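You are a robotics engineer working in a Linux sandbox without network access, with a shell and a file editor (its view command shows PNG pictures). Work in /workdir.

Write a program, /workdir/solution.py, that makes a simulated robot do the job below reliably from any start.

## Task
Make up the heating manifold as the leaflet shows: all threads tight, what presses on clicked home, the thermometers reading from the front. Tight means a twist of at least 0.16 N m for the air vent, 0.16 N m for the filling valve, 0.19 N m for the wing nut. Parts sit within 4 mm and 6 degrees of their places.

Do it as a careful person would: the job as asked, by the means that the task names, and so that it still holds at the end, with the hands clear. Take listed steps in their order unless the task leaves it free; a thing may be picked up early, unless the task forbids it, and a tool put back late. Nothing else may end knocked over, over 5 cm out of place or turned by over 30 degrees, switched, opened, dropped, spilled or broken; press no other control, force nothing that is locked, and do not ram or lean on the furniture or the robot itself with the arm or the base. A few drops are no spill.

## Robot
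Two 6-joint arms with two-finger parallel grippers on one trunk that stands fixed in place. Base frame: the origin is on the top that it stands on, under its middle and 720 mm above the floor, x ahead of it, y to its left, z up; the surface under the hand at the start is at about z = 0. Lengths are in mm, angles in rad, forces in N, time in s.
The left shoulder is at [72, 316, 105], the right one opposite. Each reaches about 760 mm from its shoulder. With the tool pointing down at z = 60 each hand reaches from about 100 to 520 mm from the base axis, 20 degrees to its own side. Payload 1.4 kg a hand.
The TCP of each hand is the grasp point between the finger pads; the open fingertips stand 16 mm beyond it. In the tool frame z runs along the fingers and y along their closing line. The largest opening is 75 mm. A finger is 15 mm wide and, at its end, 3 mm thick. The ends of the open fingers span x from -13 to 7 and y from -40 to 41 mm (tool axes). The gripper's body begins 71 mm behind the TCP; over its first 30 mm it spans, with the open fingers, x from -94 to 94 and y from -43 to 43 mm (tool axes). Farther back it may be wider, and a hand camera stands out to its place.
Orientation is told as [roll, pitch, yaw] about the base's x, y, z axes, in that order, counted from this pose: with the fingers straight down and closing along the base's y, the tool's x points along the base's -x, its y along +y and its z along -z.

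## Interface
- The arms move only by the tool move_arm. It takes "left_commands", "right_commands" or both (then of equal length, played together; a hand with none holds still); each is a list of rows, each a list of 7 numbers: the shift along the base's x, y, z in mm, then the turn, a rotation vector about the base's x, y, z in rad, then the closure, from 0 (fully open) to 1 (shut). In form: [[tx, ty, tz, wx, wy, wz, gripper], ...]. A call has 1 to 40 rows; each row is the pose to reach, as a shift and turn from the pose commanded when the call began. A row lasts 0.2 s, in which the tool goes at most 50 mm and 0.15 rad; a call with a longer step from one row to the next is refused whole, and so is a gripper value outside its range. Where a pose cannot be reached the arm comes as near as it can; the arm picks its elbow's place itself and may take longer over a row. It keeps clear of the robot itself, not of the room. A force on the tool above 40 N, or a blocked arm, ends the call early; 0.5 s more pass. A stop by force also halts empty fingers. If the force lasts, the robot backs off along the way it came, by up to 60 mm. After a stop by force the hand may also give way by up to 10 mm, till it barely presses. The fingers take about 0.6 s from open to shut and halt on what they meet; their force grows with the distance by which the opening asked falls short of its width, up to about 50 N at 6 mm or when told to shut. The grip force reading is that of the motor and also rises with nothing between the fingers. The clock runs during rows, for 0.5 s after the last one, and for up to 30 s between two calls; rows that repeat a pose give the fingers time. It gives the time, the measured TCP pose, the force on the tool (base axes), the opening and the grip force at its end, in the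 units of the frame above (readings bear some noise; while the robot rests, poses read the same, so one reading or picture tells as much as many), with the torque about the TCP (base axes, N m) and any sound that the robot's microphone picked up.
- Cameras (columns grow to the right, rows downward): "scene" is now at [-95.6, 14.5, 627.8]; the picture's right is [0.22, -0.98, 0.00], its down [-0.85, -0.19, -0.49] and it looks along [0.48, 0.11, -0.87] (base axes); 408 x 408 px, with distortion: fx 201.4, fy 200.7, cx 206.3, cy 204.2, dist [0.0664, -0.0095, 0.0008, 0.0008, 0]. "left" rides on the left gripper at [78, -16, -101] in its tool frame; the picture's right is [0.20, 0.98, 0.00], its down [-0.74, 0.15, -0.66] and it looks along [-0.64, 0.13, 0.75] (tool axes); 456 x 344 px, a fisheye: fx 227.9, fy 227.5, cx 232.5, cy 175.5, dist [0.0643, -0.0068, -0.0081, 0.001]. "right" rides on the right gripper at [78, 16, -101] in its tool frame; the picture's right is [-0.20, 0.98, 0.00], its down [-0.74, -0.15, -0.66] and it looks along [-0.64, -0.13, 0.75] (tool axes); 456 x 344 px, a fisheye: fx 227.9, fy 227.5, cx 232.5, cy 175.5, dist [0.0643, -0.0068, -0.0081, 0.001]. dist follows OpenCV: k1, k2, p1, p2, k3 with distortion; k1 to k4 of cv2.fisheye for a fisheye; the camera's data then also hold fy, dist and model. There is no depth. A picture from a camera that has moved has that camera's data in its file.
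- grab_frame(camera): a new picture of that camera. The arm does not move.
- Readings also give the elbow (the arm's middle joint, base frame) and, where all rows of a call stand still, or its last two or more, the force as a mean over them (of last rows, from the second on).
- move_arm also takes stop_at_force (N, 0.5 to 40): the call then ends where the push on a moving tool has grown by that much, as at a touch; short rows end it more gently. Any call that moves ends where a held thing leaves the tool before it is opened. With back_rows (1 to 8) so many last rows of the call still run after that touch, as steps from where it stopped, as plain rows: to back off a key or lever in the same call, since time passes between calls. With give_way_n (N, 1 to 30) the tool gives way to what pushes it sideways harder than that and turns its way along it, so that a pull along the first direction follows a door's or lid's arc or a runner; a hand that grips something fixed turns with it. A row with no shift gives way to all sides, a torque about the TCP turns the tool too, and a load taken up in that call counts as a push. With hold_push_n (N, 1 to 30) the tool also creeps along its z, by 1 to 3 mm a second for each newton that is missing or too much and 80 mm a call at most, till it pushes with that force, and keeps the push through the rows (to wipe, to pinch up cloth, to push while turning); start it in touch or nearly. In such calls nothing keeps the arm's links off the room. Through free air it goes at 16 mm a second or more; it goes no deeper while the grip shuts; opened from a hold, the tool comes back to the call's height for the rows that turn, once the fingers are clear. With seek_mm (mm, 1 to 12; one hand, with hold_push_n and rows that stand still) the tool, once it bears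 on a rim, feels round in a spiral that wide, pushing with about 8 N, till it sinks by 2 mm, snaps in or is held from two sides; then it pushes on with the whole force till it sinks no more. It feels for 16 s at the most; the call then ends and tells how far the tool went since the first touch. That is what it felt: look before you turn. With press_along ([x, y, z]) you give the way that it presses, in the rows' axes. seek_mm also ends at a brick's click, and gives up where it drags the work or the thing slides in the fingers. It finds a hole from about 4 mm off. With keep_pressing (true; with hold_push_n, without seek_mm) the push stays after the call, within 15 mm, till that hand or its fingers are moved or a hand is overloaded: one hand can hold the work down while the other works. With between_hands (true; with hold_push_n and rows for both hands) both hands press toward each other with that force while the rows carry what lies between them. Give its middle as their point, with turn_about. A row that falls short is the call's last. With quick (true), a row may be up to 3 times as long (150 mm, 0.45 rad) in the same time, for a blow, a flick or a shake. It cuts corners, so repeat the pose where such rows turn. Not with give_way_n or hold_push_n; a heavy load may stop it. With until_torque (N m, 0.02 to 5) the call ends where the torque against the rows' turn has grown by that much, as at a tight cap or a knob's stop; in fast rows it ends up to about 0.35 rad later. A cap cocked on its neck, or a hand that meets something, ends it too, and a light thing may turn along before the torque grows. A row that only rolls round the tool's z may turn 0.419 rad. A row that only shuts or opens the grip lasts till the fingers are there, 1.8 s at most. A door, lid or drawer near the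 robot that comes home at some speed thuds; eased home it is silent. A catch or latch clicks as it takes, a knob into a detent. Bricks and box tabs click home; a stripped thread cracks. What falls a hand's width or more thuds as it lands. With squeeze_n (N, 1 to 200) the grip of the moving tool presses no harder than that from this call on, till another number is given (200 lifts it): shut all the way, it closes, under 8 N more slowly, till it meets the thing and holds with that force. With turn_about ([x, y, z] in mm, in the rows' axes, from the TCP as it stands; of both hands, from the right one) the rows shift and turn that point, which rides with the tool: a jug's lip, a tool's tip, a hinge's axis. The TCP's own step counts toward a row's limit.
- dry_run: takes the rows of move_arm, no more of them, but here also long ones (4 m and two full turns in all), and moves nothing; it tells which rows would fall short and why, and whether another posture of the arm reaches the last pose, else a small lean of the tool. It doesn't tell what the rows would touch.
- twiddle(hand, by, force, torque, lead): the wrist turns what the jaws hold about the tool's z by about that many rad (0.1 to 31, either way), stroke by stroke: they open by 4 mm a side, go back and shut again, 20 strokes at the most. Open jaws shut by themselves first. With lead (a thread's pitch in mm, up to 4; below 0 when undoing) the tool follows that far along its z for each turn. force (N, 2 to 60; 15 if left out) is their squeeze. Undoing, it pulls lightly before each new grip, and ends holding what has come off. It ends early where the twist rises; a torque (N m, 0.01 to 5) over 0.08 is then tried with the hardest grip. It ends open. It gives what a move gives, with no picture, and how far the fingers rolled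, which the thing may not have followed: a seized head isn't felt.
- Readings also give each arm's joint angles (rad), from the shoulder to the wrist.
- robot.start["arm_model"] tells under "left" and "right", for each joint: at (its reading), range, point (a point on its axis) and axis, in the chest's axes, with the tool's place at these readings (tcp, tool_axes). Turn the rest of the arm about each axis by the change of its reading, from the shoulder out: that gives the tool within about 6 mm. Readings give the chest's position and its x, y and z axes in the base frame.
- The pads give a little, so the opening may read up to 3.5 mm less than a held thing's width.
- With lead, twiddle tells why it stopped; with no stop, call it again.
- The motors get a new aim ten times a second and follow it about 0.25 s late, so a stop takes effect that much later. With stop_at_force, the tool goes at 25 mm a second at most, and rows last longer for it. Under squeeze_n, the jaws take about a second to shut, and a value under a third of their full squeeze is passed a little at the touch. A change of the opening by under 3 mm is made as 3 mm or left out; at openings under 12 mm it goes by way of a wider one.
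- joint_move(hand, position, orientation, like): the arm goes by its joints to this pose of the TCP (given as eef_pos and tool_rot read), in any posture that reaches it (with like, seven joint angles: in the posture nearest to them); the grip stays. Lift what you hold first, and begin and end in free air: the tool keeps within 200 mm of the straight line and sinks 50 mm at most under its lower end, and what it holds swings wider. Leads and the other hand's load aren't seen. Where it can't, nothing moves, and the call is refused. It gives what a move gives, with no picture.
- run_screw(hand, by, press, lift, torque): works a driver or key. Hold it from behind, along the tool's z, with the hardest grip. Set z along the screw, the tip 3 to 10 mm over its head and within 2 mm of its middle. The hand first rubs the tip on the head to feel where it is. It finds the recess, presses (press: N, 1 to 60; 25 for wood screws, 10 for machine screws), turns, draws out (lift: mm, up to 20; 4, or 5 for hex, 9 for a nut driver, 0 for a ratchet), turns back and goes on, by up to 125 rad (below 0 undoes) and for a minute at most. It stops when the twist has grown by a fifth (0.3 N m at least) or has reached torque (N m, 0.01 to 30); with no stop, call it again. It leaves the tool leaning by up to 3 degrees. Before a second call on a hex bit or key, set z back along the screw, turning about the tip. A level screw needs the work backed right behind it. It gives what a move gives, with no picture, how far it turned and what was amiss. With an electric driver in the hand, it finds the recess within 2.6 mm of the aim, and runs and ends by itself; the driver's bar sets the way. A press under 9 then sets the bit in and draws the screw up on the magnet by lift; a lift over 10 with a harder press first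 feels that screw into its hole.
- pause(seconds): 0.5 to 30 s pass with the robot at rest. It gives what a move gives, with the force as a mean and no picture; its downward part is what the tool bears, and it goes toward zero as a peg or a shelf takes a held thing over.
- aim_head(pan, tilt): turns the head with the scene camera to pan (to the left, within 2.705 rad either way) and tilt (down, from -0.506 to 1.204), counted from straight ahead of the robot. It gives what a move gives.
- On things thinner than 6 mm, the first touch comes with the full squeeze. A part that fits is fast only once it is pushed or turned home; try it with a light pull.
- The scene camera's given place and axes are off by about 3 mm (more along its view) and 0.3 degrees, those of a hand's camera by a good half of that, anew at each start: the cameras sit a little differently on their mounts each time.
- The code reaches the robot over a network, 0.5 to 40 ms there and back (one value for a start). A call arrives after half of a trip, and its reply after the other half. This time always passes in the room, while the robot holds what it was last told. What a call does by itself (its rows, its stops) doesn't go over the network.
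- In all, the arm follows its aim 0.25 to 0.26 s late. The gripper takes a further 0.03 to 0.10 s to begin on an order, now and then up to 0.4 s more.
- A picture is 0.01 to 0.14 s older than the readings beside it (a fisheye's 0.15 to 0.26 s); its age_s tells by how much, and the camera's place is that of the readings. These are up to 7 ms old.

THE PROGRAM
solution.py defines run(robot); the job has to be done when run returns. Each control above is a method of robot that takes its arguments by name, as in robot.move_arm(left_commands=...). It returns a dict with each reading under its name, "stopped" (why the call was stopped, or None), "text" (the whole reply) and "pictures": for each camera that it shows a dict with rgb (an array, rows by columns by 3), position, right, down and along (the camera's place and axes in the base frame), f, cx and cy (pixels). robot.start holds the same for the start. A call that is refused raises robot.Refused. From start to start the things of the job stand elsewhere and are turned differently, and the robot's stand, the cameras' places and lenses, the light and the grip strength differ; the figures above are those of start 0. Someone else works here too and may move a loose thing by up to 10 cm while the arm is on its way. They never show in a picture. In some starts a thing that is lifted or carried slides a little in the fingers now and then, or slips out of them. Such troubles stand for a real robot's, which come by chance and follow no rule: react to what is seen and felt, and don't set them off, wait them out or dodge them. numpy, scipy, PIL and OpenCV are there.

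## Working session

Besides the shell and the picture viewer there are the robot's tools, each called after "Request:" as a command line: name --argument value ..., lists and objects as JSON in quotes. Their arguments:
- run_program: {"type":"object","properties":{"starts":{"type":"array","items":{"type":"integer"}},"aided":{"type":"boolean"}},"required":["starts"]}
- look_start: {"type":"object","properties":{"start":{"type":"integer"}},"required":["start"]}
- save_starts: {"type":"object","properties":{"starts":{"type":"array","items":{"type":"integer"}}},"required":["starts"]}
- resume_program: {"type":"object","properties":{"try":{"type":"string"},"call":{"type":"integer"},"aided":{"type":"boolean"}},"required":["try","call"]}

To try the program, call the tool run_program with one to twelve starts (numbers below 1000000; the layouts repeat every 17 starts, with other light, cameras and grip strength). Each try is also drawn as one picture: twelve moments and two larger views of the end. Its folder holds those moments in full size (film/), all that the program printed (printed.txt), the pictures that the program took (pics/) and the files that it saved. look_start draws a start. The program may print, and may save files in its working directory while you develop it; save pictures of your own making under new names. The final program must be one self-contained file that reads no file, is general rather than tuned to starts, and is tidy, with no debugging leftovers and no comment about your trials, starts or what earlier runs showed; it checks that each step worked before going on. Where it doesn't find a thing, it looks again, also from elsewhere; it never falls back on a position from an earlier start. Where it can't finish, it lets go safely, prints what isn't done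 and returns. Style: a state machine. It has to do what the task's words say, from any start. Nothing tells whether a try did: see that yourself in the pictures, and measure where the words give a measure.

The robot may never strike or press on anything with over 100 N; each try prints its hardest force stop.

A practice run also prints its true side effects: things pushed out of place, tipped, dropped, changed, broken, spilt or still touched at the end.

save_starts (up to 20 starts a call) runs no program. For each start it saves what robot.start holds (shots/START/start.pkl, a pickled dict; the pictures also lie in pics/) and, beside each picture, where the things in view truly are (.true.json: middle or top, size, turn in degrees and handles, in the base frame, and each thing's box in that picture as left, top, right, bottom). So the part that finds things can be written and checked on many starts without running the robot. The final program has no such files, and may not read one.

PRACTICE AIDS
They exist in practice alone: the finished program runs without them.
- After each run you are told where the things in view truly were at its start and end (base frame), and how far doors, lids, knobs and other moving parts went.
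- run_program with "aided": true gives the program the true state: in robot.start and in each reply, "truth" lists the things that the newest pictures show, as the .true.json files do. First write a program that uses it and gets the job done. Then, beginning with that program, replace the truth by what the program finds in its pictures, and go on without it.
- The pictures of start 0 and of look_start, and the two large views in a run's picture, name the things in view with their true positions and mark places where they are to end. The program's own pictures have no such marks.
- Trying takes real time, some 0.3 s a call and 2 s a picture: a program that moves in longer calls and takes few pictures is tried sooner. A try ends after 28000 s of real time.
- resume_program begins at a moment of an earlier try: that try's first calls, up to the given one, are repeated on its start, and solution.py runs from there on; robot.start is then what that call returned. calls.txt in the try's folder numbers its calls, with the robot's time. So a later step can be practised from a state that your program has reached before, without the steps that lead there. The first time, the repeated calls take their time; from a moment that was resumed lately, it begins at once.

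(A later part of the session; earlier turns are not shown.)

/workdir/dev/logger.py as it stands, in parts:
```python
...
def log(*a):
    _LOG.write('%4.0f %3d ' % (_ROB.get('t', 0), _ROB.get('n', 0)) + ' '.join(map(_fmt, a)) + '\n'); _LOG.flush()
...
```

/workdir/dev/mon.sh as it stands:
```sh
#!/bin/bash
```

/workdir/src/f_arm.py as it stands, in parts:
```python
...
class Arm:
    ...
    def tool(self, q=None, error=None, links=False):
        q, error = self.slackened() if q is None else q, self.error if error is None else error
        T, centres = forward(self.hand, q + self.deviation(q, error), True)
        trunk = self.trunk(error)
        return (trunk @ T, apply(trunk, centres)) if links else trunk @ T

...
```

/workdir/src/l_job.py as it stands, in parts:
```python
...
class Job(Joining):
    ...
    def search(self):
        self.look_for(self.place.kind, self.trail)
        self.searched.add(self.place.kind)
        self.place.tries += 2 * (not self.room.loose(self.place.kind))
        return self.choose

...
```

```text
trouble: the right arm has no clear way
trouble: the wing nut is not where it was
trouble: the right arm has no clear way
trouble: the right arm has no clear way
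not done: red bar, left wing nut, flow meter 1, flow meter 2, flow meter 3, flow meter 4, actuator 1, actuator 2, actuator 3, actuator 4, red thermometer, blue thermometer, filling valve, air vent

start 46: the program ran to its end; ended at 3455 s after 2316 calls; force stops 0; side effects: none; picture: runs/019_start46/film.png
truly, at the start (base frame, mm): red-ended bar middle [141.0, -5.0, 26.0], turned 96.0 degrees; blue-ended bar middle [253.0, -345.0, 26.0], turned -91.0 degrees; clamp middle [663.0, -463.0, 9.0], turned 167.0 degrees; clamp middle [324.0, -492.0, 9.0], turned 174.0 degrees; control unit middle [527.0, 106.0, 17.0], turned -59.0 degrees; wing nut middle [391.0, -360.0, 9.0], turned 52.0 degrees; wing nut middle [455.0, -423.0, 9.0], turned -107.0 degrees; flow meter middle [276.0, 61.0, 28.0], turned -63.0 degrees; flow meter middle [254.0, 140.0, 28.0], turned -100.0 degrees; flow meter middle [285.0, 188.0, 28.0], turned -89.0 degrees; flow meter middle [335.0, 251.0, 12.0], turned 147.0 degrees; actuator middle [583.0, -599.0, 20.0], turned -137.0 degrees; actuator middle [157.0, -569.0, 20.0], turned 112.0 degrees; actuator middle [322.0, -634.0, 20.0], turned 165.0 degrees; actuator middle [433.0, -678.0, 20.0], turned -33.0 degrees; red thermometer middle [410.0, 92.0, 13.0], turned -64.0 degrees
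truly, at the end (base frame, mm): red-ended bar middle [445.0, -141.0, 45.0], turned -90.0 degrees; blue-ended bar middle [335.0, -141.0, 45.0], turned -90.0 degrees; clamp middle [294.0, -468.0, 10.0], turned 31.0 degrees; clamp middle [398.0, -270.0, 55.0], turned -90.0 degrees; control unit middle [512.0, -149.0, 21.0], turned -90.0 degrees; wing nut middle [398.0, -30.0, 76.0], turned 34.0 degrees; wing nut middle [398.0, -270.0, 75.0], turned -103.0 degrees; flow meter middle [453.0, -75.0, 86.0], turned -38.0 degrees; flow meter middle [453.0, -125.0, 86.0], turned 8.0 degrees; flow meter middle [453.0, -175.0, 86.0], turned -90.0 degrees; flow meter middle [453.0, -225.0, 86.0], turned -169.0 degrees; actuator middle [343.0, -175.0, 83.0], turned -87.0 degrees; actuator middle [344.0, -75.0, 83.0], turned -179.0 degrees; actuator middle [343.0, -125.0, 83.0], turned 171.0 degrees; actuator middle [343.0, -225.0, 83.0], turned 136.0 degrees; red thermometer middle [453.0, 10.0, 74.0], turned -90.0 degrees
trouble: the red thermometer lies otherwise than thought
done: control unit
done: red bar
done: blue bar
done: right clamp
trouble: the clamp is not where it was
trouble: the clamp is not where it was
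trouble: the clamp lies otherwise than thought
done: right wing nut
trouble: the right arm was stopped (stopped in row 3 (right hand): the held thing left the tool; the commanded pose is now the measured one)
trouble: the wing nut lies otherwise than thought
trouble: the right arm was stopped (stopped in row 2 (right hand): the held thing left the tool; the commanded pose is now the measured one)
trouble: the wing nut is not where it was
done: flow meter 1
done: flow meter 2
done: flow meter 3
done: flow meter 4
done: actuator 1
done: actuator 2
done: actuator 3
done: actuator 4
done: red thermometer
done: blue thermometer
done: filling valve
done: air vent
not done: left clamp, left wing nut

start 48: the program ran to its end; ended at 4577 s after 2883 calls; force stops 0; side effects: none; picture: runs/019_start48/film.png
truly, at the start (base frame, mm): red-ended bar middle [238.0, 118.0, 26.0], turned -86.0 degrees; blue-ended bar middle [190.0, -383.0, 26.0], turned 93.0 degrees; clamp middle [670.0, -344.0, 9.0], turned 165.0 degrees; clamp middle [438.0, -306.0, 9.0], turned -135.0 degrees; control unit middle [482.0, 415.0, 17.0], turned -85.0 degrees; wing nut middle [408.0, -505.0, 9.0], turned -97.0 degrees; wing nut middle [570.0, -495.0, 9.0], turned 17.0 degrees; flow meter middle [316.0, 191.0, 28.0], turned -70.0 degrees; flow meter middle [355.0, 246.0, 28.0], turned -89.0 degrees; flow meter middle [419.0, 351.0, 28.0], turned -84.0 degrees; flow meter middle [358.0, 314.0, 28.0], turned -59.0 degrees; actuator middle [354.0, -429.0, 20.0], turned -158.0 degrees; actuator middle [322.0, -581.0, 20.0], turned -37.0 degrees; actuator middle [214.0, -128.0, 20.0], turned -17.0 degrees; actuator middle [595.0, -593.0, 20.0], turned -18.0 degrees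; red thermometer middle [417.0, 189.0, 13.0], turned -60.0 degrees
truly, at the end (base frame, mm): red-ended bar middle [446.0, -36.0, 45.0], turned -90.0 degrees; blue-ended bar middle [335.0, -40.0, 45.0], turned -90.0 degrees; clamp middle [502.0, -388.0, 10.0], turned -57.0 degrees; clamp middle [398.0, 72.0, 56.0], turned -89.0 degrees; control unit middle [513.0, -47.0, 21.0], turned 91.0 degrees; wing nut middle [400.0, -168.0, 75.0], turned -50.0 degrees; wing nut middle [398.0, 72.0, 76.0], turned 175.0 degrees; flow meter middle [454.0, -120.0, 86.0], turned -84.0 degrees; flow meter middle [454.0, 30.0, 86.0], turned -72.0 degrees; flow meter middle [454.0, -70.0, 86.0], turned -63.0 degrees; flow meter middle [454.0, -20.0, 86.0], turned 131.0 degrees; actuator middle [344.0, 26.0, 83.0], turned -87.0 degrees; actuator middle [344.0, -74.0, 83.0], turned -8.0 degrees; actuator middle [344.0, -24.0, 83.0], turned 170.0 degrees; actuator middle [345.0, -124.0, 83.0], turned -175.0 degrees; red thermometer middle [453.0, 115.0, 74.0], turned -91.0 degrees
trouble: the red thermometer lies otherwise than thought
done: control unit
done: red bar
done: blue bar
trouble: the clamp lies otherwise than thought
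trouble: the clamp is not where it was
trouble: the clamp is not where it was
done: left clamp
trouble: the right arm was stopped (stopped in row 3 (right hand): the held thing left the tool; the commanded pose is now the measured one)
trouble: the wing nut lies otherwise than thought
trouble: the right arm was stopped (stopped in row 3 (right hand): the held thing left the tool; the commanded pose is now the measured one)
trouble: the fingers did not close on the wing nut as they should
trouble: the wing nut is not where it was
trouble: the wing nut lies otherwise than thought
trouble: the fingers did not close on the wing nut as they should
trouble: the hand does not get down to the wing nut
trouble: the hand does not get down to the wing nut
trouble: the fingers did not close on the wing nut as they should
trouble: the wing nut lies otherwise than thought
trouble: the wing nut lies otherwise than thought
trouble: the wing nut lies otherwise than thought
trouble: the fingers did not close on the wing nut as they should
trouble: the hand does not get down to the wing nut
trouble: the hand does not get down to the wing nut
trouble: the fingers did not close on the wing nut as they should
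trouble: the hand does not get down to the wing nut
trouble: the fingers did not close on the wing nut as they should
trouble: there is no room to turn the wing nut
done: flow meter 1
done: flow meter 2
done: flow meter 3
trouble: the left arm has no clear way
done: flow meter 4
done: actuator 1
done: actuator 2
done: actuator 3
done: actuator 4
done: red thermometer
done: blue thermometer
done: filling valve
trouble: the air vent does not go onto its place
trouble: the air vent does not go onto its place
done: air vent
not done: right clamp, right wing nut, left wing nut
```

```bash
cd /workdir; cat v/mon.txt | awk 'NR%12==1' | head -20; tail -qn1 runs/019_start*/log.txt | cut -c1-200; grep -c EXCEPTION runs/019_start*/log.txt | grep -v ":0"
```

```text
4004 2579 END [] setbacks 7 cpu 567 rss 331
5609 3433 END ['left wing nut'] setbacks 23 cpu 975 rss 319
5212 3336 END ['blue thermometer', 'air vent'] setbacks 32 cpu 812 rss 299
4575 2609 END ['left wing nut'] setbacks 19 cpu 1.11e+03 rss 322
3264 2048 END [] setbacks 4 cpu 497 rss 328
13575 7648 END ['right clamp', 'right wing nut', 'red thermometer', 'air vent'] setbacks 46 cpu 3.26e+03 rss 300
3686 2312 END [] setbacks 7 cpu 578 rss 333
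4028 2437 END [] setbacks 11 cpu 837 rss 323
3372 2176 END ['left wing nut'] setbacks 12 cpu 445 rss 304
3596 2365 END ['red bar', 'left wing nut', 'flow meter 1', 'flow meter 2', 'flow meter 3', 'flow meter 4', 'actuator 1', 'actuator 2', 'actuator 3', 'actuator 4', 'red thermometer', 'blue thermometer'
3455 2316 END ['left clamp', 'left wing nut'] setbacks 8 cpu 483 rss 283
4577 2883 END ['right clamp', 'right wing nut', 'left wing nut'] setbacks 27 cpu 714 rss 290cat: v/mon.txt: No such file or directory
```

```bash
cd /workdir/dev; cat > land2.py <<'EOF'
"""landings along (u) and across (v) the sight, z, and h"""
import re,sys,numpy as np,glob
num=r'-?\d*\.?\d+(?:e-?\d+)?'
def rows(f):
    kind=None;out=[];L=open(f).read().split('\n');scr=False;n=0
    for i,l in enumerate(L):
        m=re.match(r' *\d+ +\d+ PLAN (.*?) \[',l)
        if m: kind=m.group(1)
        if 'STATE offer' in l: n=0
        if 'scrub 0' in l: scr=True
        if ' lowered ' in l:
            v=[float(x) for x in re.findall(num,l[l.index('['):])]
            nx=next((x for x in L[i+1:i+8] if 'SEEN' in x),None)
            if nx is None: continue
            s=[float(x) for x in re.findall(num,nx[nx.index('['):])];a=s[-1];R=np.array([[np.cos(a),np.sin(a)],[-np.sin(a),np.cos(a)]])
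            ok=any('STATE fasten' in x for x in L[i+1:i+9])
            out.append(dict(kind=kind,n=n,scr=scr,uv=R@s[:2],z=s[2],h=s[-2],F=v[-1],tilt=R@s[3:5],call=int(l.split()[1]),ok=ok,pre=R@v[:2],zpre=v[2]));scr=False;n+=1
    return out
if __name__=='__main__':
    most=int(sys.argv[3]) if len(sys.argv)>3 else 12
    for f in sorted(glob.glob('/workdir/runs/%03d_start*/log.txt'%int(sys.argv[2]))):
        w=f.split('/')[3].split('start')[1];k=0
        for x in rows(f):
            if not re.search(sys.argv[1],x['kind']): continue
            if x['n']==0: print('\n',w,x['kind'][:5],x['call'],end=' ');
            if x['n']<most or x['ok']: print(('s%.0f'%x['z'] if x['scr'] else '(%.1f %.1f %.1f)'%(*x['uv'],x['z']))+'OK'*x['ok'],end=' ')
EOF
python3 land2.py nut 19 5 | cut -c1-170 | awk '{k=$1$2; c[k]++} c[k]<=3'
```

```text
 34 right 552 (-0.4 -0.9 20.2) (-1.8 0.6 10.3)OK 
 34 left  906 (-1.2 0.1 7.5)OK 
 35 right 897 (-1.3 -1.0 17.3) (-0.5 -1.4 17.4) (-0.0 -0.9 17.6) (-1.0 -1.5 17.7) (-1.0 -0.5 17.8) 
 35 right 1016 (-0.5 -1.1 17.3) (-1.9 -1.0 17.0) (0.4 -1.4 17.0) (-1.8 -1.3 16.8) (-0.3 -0.6 16.8) 
 35 right 1162 (-2.1 -0.7 16.8) (-0.4 -0.2 17.5) (1.1 -1.2 17.7) (-1.5 -0.8 17.7) (-0.2 -0.5 17.7) (-1.1 1.5 7.0)OK 
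 35 left  1750 (-1.3 -1.0 19.5) (-2.6 -1.0 19.8) (-3.5 -0.4 20.4) (-5.4 -0.0 20.6) (-4.8 0.2 20.9) 
 35 left  1872 (0.1 -1.3 18.9) (-3.0 -1.6 18.0) (-0.8 -1.2 17.4) (-2.3 -1.4 17.4) (-0.8 -0.1 16.6) 
 35 left  2048 (-1.9 -1.8 17.5) (-1.6 -0.8 18.0) (-1.5 -1.7 18.6) (-3.4 -0.5 18.7) (-1.9 -0.2 18.6) 
 36 right 626 (0.5 -1.5 18.5) (-0.1 -0.8 18.4) (-0.3 -0.7 18.2) (-1.9 0.3 7.9)OK 
 36 left  1104 (-0.5 -0.9 18.1) (-0.6 -0.9 18.2) (-0.2 -1.2 18.5) (-1.9 -0.8 18.7) (-1.3 -0.9 18.8) 
 36 left  1229 (-0.3 -1.8 20.2) (-1.1 -1.6 20.0) (-1.7 -1.4 19.9) (-2.1 -0.8 18.9) (-2.0 -0.9 18.3) 
 36 left  1373 (-0.2 0.8 16.7) (-0.7 -2.0 18.5) (-0.7 -1.6 19.0) (-2.2 -1.4 19.5) (-1.8 0.1 19.3) 
 37 right 432 (0.1 0.4 6.6)OK 
 38 right 440 (0.4 -0.3 7.6)OK 
 38 left  775 (-1.6 1.0 17.5) (0.9 1.1 17.4) (1.5 -0.1 6.4)OK 
 39 right 2574 (-0.2 -1.0 18.7) (-2.1 -0.5 18.6) (0.1 0.7 17.8) (-0.8 -0.1 18.2) (-1.5 -0.1 18.1) 
 39 right 2726 (-0.5 -0.7 17.5) (-0.8 -0.8 17.7) (-0.0 -0.4 17.7) (-1.2 -0.1 17.7) (-0.5 0.6 17.8) 
 39 right 2876 (-0.5 -0.7 18.0) (-0.4 -1.0 18.0) (-0.2 -0.3 18.4) (-0.8 -1.1 18.9) (-2.1 0.7 18.9) 
 39 left  5658 (-0.5 0.5 17.0) (-0.8 -0.3 17.0) (-0.1 -1.3 17.2) (-1.1 -1.7 17.5) (-1.3 -0.7 17.5) (1.1 0.1 8.2)OK 
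 41 right 499 (-2.2 0.3 19.6) (0.2 -0.5 9.2)OK 
 41 left  870 (-1.6 -0.6 21.1) (-0.5 -0.4 20.4) (-3.0 -0.9 21.0) (-3.4 -0.1 21.0) (-3.5 0.2 21.5) 
 41 left  990 (-1.0 -0.7 18.9) (-1.1 -0.8 18.7) (-1.9 -0.9 18.1) (-3.1 -2.5 17.6) (-0.8 0.4 18.1) (1.1 1.3 6.3)OK 
 42 right 495 (0.5 -0.4 18.3) (0.4 -0.1 18.0) (0.5 -0.4 17.7) (-0.6 0.7 7.1)OK 
 42 left  859 (-1.0 1.7 7.0)OK 
 43 right 493 (0.7 0.1 17.6) (-0.8 0.8 7.1)OK 
 43 left  970 (-2.1 0.8 16.1) (-1.8 0.5 16.0) (-0.1 0.6 5.6)OK 
 44 right 780 (-2.2 -0.3 17.9) (0.3 -0.7 6.9)OK 
 44 left  1311 (-0.4 0.1 7.9)OK 
 46 right 637 (0.2 -1.0 7.3)OK 
 46 left  963 (-0.6 -0.4 7.8)OK 
 48 right 635 (-1.4 -1.8 19.9) (-2.9 -1.1 20.1) (-3.0 -1.9 20.9) (-6.0 -1.7 20.6) (-4.0 -1.1 19.2) (-0.2 -0.6 7.5)OK 
 48 left  1269 (0.5 -0.5 19.4) (0.9 -1.8 19.4) (-1.1 -1.1 18.8) (-1.8 -1.1 8.8)OK 
```

```bash
cd /workdir; for d in runs/019_start*; do echo $d $(stat -c '%w' $d/log.txt | cut -c12-19) $(stat -c '%y' $d/log.txt | cut -c12-19) $(stat -c '%y' $d/state.pkl | cut -c12-19) $(stat -c '%y' $d/film.png | cut -c12-19) ck: $(stat -c '%y' $d/ck_* | cut -c12-16 | sed -n '1p;6p;12p;$p' | tr '\n' ' '); done; ls runs/019_start34 | head -40 | tr '\n' ' '; pgrep -af mon.sh; ls -la v/mon.txt; uptime
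```

```text
runs/019_start34 01:15:10 03:08:06 01:34:41 00:00:00 ck: 01:37 01:44 02:18 03:08
runs/019_start35 01:15:33 03:51:24 01:35:18 00:00:00 ck: 01:37 02:00 03:19 03:51
runs/019_start36 01:15:31 03:33:02 01:28:12 00:00:00 ck: 01:32 01:41 02:59 03:32
runs/019_start37 01:15:35 03:36:30 01:33:53 00:00:00 ck: 01:36 01:43 02:14 03:36
runs/019_start38 01:14:54 02:55:21 01:33:43 00:00:00 ck: 01:35 01:42 02:23 02:55
runs/019_start39 01:15:13 07:21:45 01:33:16 00:00:00 ck: 01:36 06:23 06:34 07:10
runs/019_start41 01:15:11 03:04:19 01:33:16 00:00:00 ck: 01:35 01:42 02:32 03:04
runs/019_start42 01:14:53 03:21:42 01:31:34 00:00:00 ck: 01:35 01:42 02:20 03:21
runs/019_start43 01:15:34 02:53:51 01:33:41 00:00:00 ck: 01:36 01:43 02:25 02:53
runs/019_start44 01:14:50 02:50:43 01:32:43 00:00:00 ck: 01:34 02:05 02:05
runs/019_start46 01:15:14 02:52:05 01:36:04 00:00:00 ck: 01:37 01:56 02:27 02:52
runs/019_start48 01:14:50 03:23:40 01:32:11 00:00:00 ck: 01:35 02:28 02:47 03:23
calls.pkl calls.txt ck_0304.bin ck_0341.bin ck_0396.bin ck_0429.bin ck_0458.bin ck_0507.bin ck_0859.bin ck_1177.bin ck_1208.bin ck_1243.bin ck_1309.bin ck_1375.bin ck_1429.bin ck_1484.bin ck_1546.bin ck_1707.bin ck_1740.bin ck_1776.bin ck_1969.bin ck_2575.bin film film.png log.txt pics pics.pkl printed.txt solution.py state.pkl  14:28:08 up 1 day,  4:52,  0 users,  load average: 0.00, 0.00, 0.00ls: cannot access 'v/mon.txt': No such file or directory
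```

```bash
cd /workdir/dev; cat > st.sh <<'EOF'
#!/bin/bash
# st.sh RUN ST 'from-regex' 'to-regex' : short story of a stretch of a run
f=$(printf "../runs/%03d_start%d/log.txt" $1 $2)
awk -v a="$3" -v z="$4" '$0~a{on=1} on&&$0~z{exit} on' $f | grep -E "PLAN|TROUBLE|grip |blocked|set down|LOST|seated|DONE|turned|CLEAR|SHIFT|remeasure ${K:-XX}|${X:-XXX}" | sed -E 's/ +/ /g; s/ off \[[^]]*\]//; s/ miss \[[^]]*\]//; s/loose False//; s/\(stopped in row.*left the tool.*/SLIP/; s/np.float64//g; s/(cost [0-9]+\.[0-9])[0-9]*/\1/; s/ hidden False//; s/array//g' | cut -c1-${W:-130}
EOF
chmod +x st.sh; K="wing nut" ./st.sh 19 37 "PLAN left wing" "PLAN flow" | head -48
```

```text
1104 715 PLAN left wing nut [352 -413 8.81] merit 0.98 right cost 9.3 final False tilt 0.262
1110 719 remeasure wing nut q 0.716 first 0.716 n 78.3 moved [-0.2 -0.5 -0.4|-0.005 -0.051 0.063]
1114 721 remeasure wing nut q 0.489 first 0.489 n 51.2 moved [-0.6 1.9 -0.2|-0.048 -0.054 -0.010]
1133 729 blocked wing nut above 6.58 F 5.7
1135 730 TROUBLE the hand does not get down to the wing nut
1135 730 PLAN left wing nut [350 -411 8.48] merit 0.98 right cost 13.6 final False tilt 0
1144 735 remeasure wing nut q 0.648 first 0.648 n 76.3 moved [2.1 -1.9 -0.4|-0.027 -0.019 -0.120]
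1148 737 remeasure wing nut q 0.547 first 0.547 n 86.1 moved [0.9 -0.5 0.7|-0.203 -0.133 0.058]
1153 740 grip wing nut above 1.64 width 41 of 44  F 0.73
1168 750 set down wing nut above 2.65 F 2.91 lean 1.57
1171 753 remeasure wing nut q 0.795 first 0.795 n 94.4 moved [-4.4 0.5 -0.4|0.278 -0.140 0.170]
1171 753 PLAN left wing nut [348 -427 8.5] merit 0.98 right cost 8.8 final False tilt 0.785
1176 757 remeasure wing nut q 0.621 first 0.621 n 109 moved [2.2 -0.6 1.5|0.291 -0.119 -0.001]
1179 759 remeasure wing nut q 0.615 first 0.615 n 122 moved [-1.7 1.7 0.2|0.299 -0.108 0.016]
1182 761 grip wing nut above 0.754 width 9.6 of 44  F 0.72
1186 763 TROUBLE the fingers did not close on the wing nut as they should
1186 763 PLAN left wing nut [348 -426 10] merit 0.98 right cost 9.3 final False tilt 0.393
1190 767 remeasure wing nut q 0.505 first 0.199 n 57.8 moved [3.9 -8.6 2.4|0.504 -0.215 2.054]
1190 767 TROUBLE the wing nut lies otherwise than thought
1190 767 PLAN left wing nut [365 -449 7.98] merit 0.98 right cost 14.5 final False tilt 0.167
1195 771 remeasure wing nut q 0.777 first 0.157 n 81.2 moved [9.7 -9.3 -4.0|-0.310 0.400 -1.556]
1195 771 TROUBLE the wing nut lies otherwise than thought
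1195 771 PLAN left wing nut [362 -449 8.79] merit 0.98 right cost 9.2 final False tilt 0.785
1202 775 remeasure wing nut q 0.615 first 0.615 n 105 moved [2.6 -0.6 1.4|0.309 0.015 0.002]
1206 777 remeasure wing nut q 0.579 first 0.579 n 116 moved [-1.6 0.3 -0.1|0.312 0.036 0.034]
1211 780 grip wing nut above 1.28 width 0 of 44  F -0.05
1214 782 TROUBLE the fingers did not close on the wing nut as they should
1214 782 PLAN left wing nut [363 -450 9.75] merit 0.98 right cost 9.7 final False tilt 0.393
1219 786 remeasure wing nut q 0.664 first 0.097 n 54.5 moved [-66.1 119.0 3.5|-0.054 -0.426 -0.343]
1219 786 TROUBLE the wing nut lies otherwise than thought
1219 786 NO PLAN left wing nut [([ 297.45 , -327.33 , 8.625])]
1234 794 PLAN left wing nut [256 -360 9.04] merit 0.336 right cost 8.1 final False tilt 0.393
1244 798 remeasure wing nut q 0.439 first 0.439 n 43.1 moved [5.9 18.0 0.2|-0.009 -0.043 -0.496]
1244 798 TROUBLE the wing nut lies otherwise than thought
1244 798 PLAN left wing nut [267 -346 9.5] merit 0.439 right cost 15.0 final False tilt 0.524
1257 803 remeasure wing nut q 0.629 first 0.629 n 57.9 moved [-8.3 -10.2 1.2|-0.055 0.092 -0.011]
1261 805 remeasure wing nut q 0.634 first 0.634 n 72.3 moved [-2.7 3.9 0.5|-0.074 0.081 0.005]
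1268 809 grip wing nut above 5.43 width 38.4 of 44  F 0.07
1279 817 set down wing nut above -0.719 F -0.3 lean 1.57
1282 820 remeasure wing nut q 0.713 first 0.713 n 67.5 moved [-4.6 1.2 0.9|-0.070 -0.040 0.097]
1282 820 PLAN left wing nut [246 -372 9.12] merit 0.713 right cost 8.5 final False tilt 0.785
1289 824 remeasure wing nut q 0.148 first 0.148 n 40.7 moved [2.7 14.1 -0.8|-0.001 0.035 0.143]
1289 824 TROUBLE the wing nut is not where it was
1289 824 NO PLAN left wing nut []
1468 932 PLAN left wing nut [75.7 -397 9.04] merit 0.252 right cost 16.4 final False tilt 0.654
1479 940 TROUBLE the right arm has no clear way
1479 940 PLAN left wing nut [75.7 -397 9.04] merit 0.252 right cost 22.0 final False tilt 0.333
1479 945 TROUBLE the right arm has no clear way
```

```bash
cd /workdir/dev; ./st.sh 19 43 "PLAN left wing" "PLAN flow" | head -50
```

```text
1226 781 PLAN left wing nut [550 -307 9.04] merit 0.596 right cost 10.1 final False tilt 0.393
1241 790 grip wing nut above 1.4 width 42.3 of 44  F 0.02
1243 793 ! dry_run right hand would fall short: row 19, 20 (row 19: the arm would meet the robot's body; short by 18.0 mm and 0.22
1243 794 ! dry_run right hand would fall short: row 19, 20 (row 19: the arm would meet the robot's body; short by 19.0 mm and 0.20
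1243 795 ! dry_run right hand would fall short: row 20, 21 (row 20: the arm would meet the robot's body; short by 20.0 mm and 0.22
1243 796 ! dry_run right hand would fall short: row 22, 23 (row 22: the arm would meet the robot's body; short by 28.0 mm and 0.03
1243 797 ! dry_run right hand would fall short: row 22, 23 (row 22: the arm would meet the robot's body; short by 21.0 mm and 0.19
1243 798 ! dry_run right hand would fall short: row 19, 20 (row 19: the arm would meet the robot's body; short by 19.0 mm and 0.22
1243 799 ! dry_run right hand would fall short: row 21, 22 (row 21: the arm would meet the robot's body; short by 22.0 mm and 0.0 
1243 800 ! dry_run right hand would fall short: row 20, 21 (row 20: the arm would meet the robot's body; short by 16.0 mm and 0.19
1243 801 ! dry_run right hand would fall short: row 22, 23 (row 22: the arm would meet the robot's body; short by 25.0 mm and 0.03
1243 802 ! dry_run right hand would fall short: row 21, 22 (row 21: the arm would meet the robot's body; short by 27.0 mm and 0.05
1243 802 TROUBLE there is no room to set the wing nut down
1246 804 TROUBLE the right arm was stopped SLIP
1250 808 LOST wing nut [539 -301 0] [(([ 575., -338., 8.]), (0.8))]
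1250 808 PLAN left wing nut [575 -338 8.46] merit 0.801 right cost 24.9 final False tilt 0.237
1266 818 grip wing nut above 3.09 width 0 of 44 loose True F -0.64
1270 820 TROUBLE the fingers did not close on the wing nut as they should
1270 820 PLAN left wing nut [573 -334 9.5] merit 0.801 right cost 21.9 final False tilt 0.356
1274 824 TROUBLE the wing nut lies otherwise than thought
1274 824 PLAN left wing nut [585 -296 10.6] merit 0.994 right cost 17.2 final False tilt 0.524
1291 834 grip wing nut above 2.34 width 0 of 44  F -0.1
1294 836 TROUBLE the fingers did not close on the wing nut as they should
1294 836 PLAN left wing nut [585 -293 12.3] merit 0.994 right cost 26.1 final False tilt 0.364
1303 840 TROUBLE the wing nut lies otherwise than thought
1303 840 PLAN left wing nut [550 -330 9.19] merit 0.994 right cost 14.9 final False tilt 0.167
1318 849 grip wing nut above 2.58 width 42.3 of 44  F 0.19
1331 858 set down wing nut above 4.48 F 4.39 lean 1.57
1335 861 PLAN left wing nut [304 -504 8.56] merit 0.994 right cost 8.9 final False tilt 0.785
1349 870 grip wing nut above 1.82 width 41.2 of 44  F 0.47
1351 873 ! dry_run right hand would fall short: row 20, 21 (row 20: the arm would meet the robot's body; short by 28.0 mm and 0.0 
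1351 874 ! dry_run right hand would fall short: row 21, 22 (row 21: the arm would meet the robot's body; short by 25.0 mm and 0.0 
1351 875 ! dry_run right hand would fall short: row 19, 20 (row 19: the arm would meet the robot's body; short by 13.0 mm and 0.12
1351 876 ! dry_run right hand would fall short: row 23, 24 (row 23: the arm would meet the robot's body; short by 23.0 mm and 0.0 
1351 877 ! dry_run right hand would fall short: row 20, 21 (row 20: the arm would meet the robot's body; short by 28.0 mm and 0.0 
1351 877 TROUBLE there is no room to set the wing nut down
1367 885 set down wing nut above 3.4 F 2.31 lean 1.57
1370 888 PLAN left wing nut [241 93.7 9.61] merit 0.994 right cost 6.2 final False tilt 0.654
1390 899 blocked wing nut above 7.36 F 5.34
1393 900 TROUBLE the hand does not get down to the wing nut
1393 900 PLAN left wing nut [240 95.4 8.16] merit 0.994 left cost 6.6 final False tilt 0.524
1420 913 blocked wing nut above 7.27 F 10.4
1422 914 TROUBLE the hand does not get down to the wing nut
1422 914 PLAN left wing nut [242 88.3 8.03] merit 0.994 left cost 8.5 final False tilt 0.785
1443 926 grip wing nut above 2.93 width 41.2 of 44  F 0.15
1461 937 TROUBLE the left arm was stopped SLIP
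1465 941 LOST wing nut [227 98.1 0] [(([437., 222., 9.]), (0.14)), (([ 86., 215., 9.]), (0.05))]
1465 941 NO PLAN left wing nut []
1478 949 PLAN left wing nut [228 103 11.2] merit 0.602 left cost 0.2 final True tilt 0.131
1491 958 grip wing nut above 0.772 width 42.3 of 44  F -0.54
```

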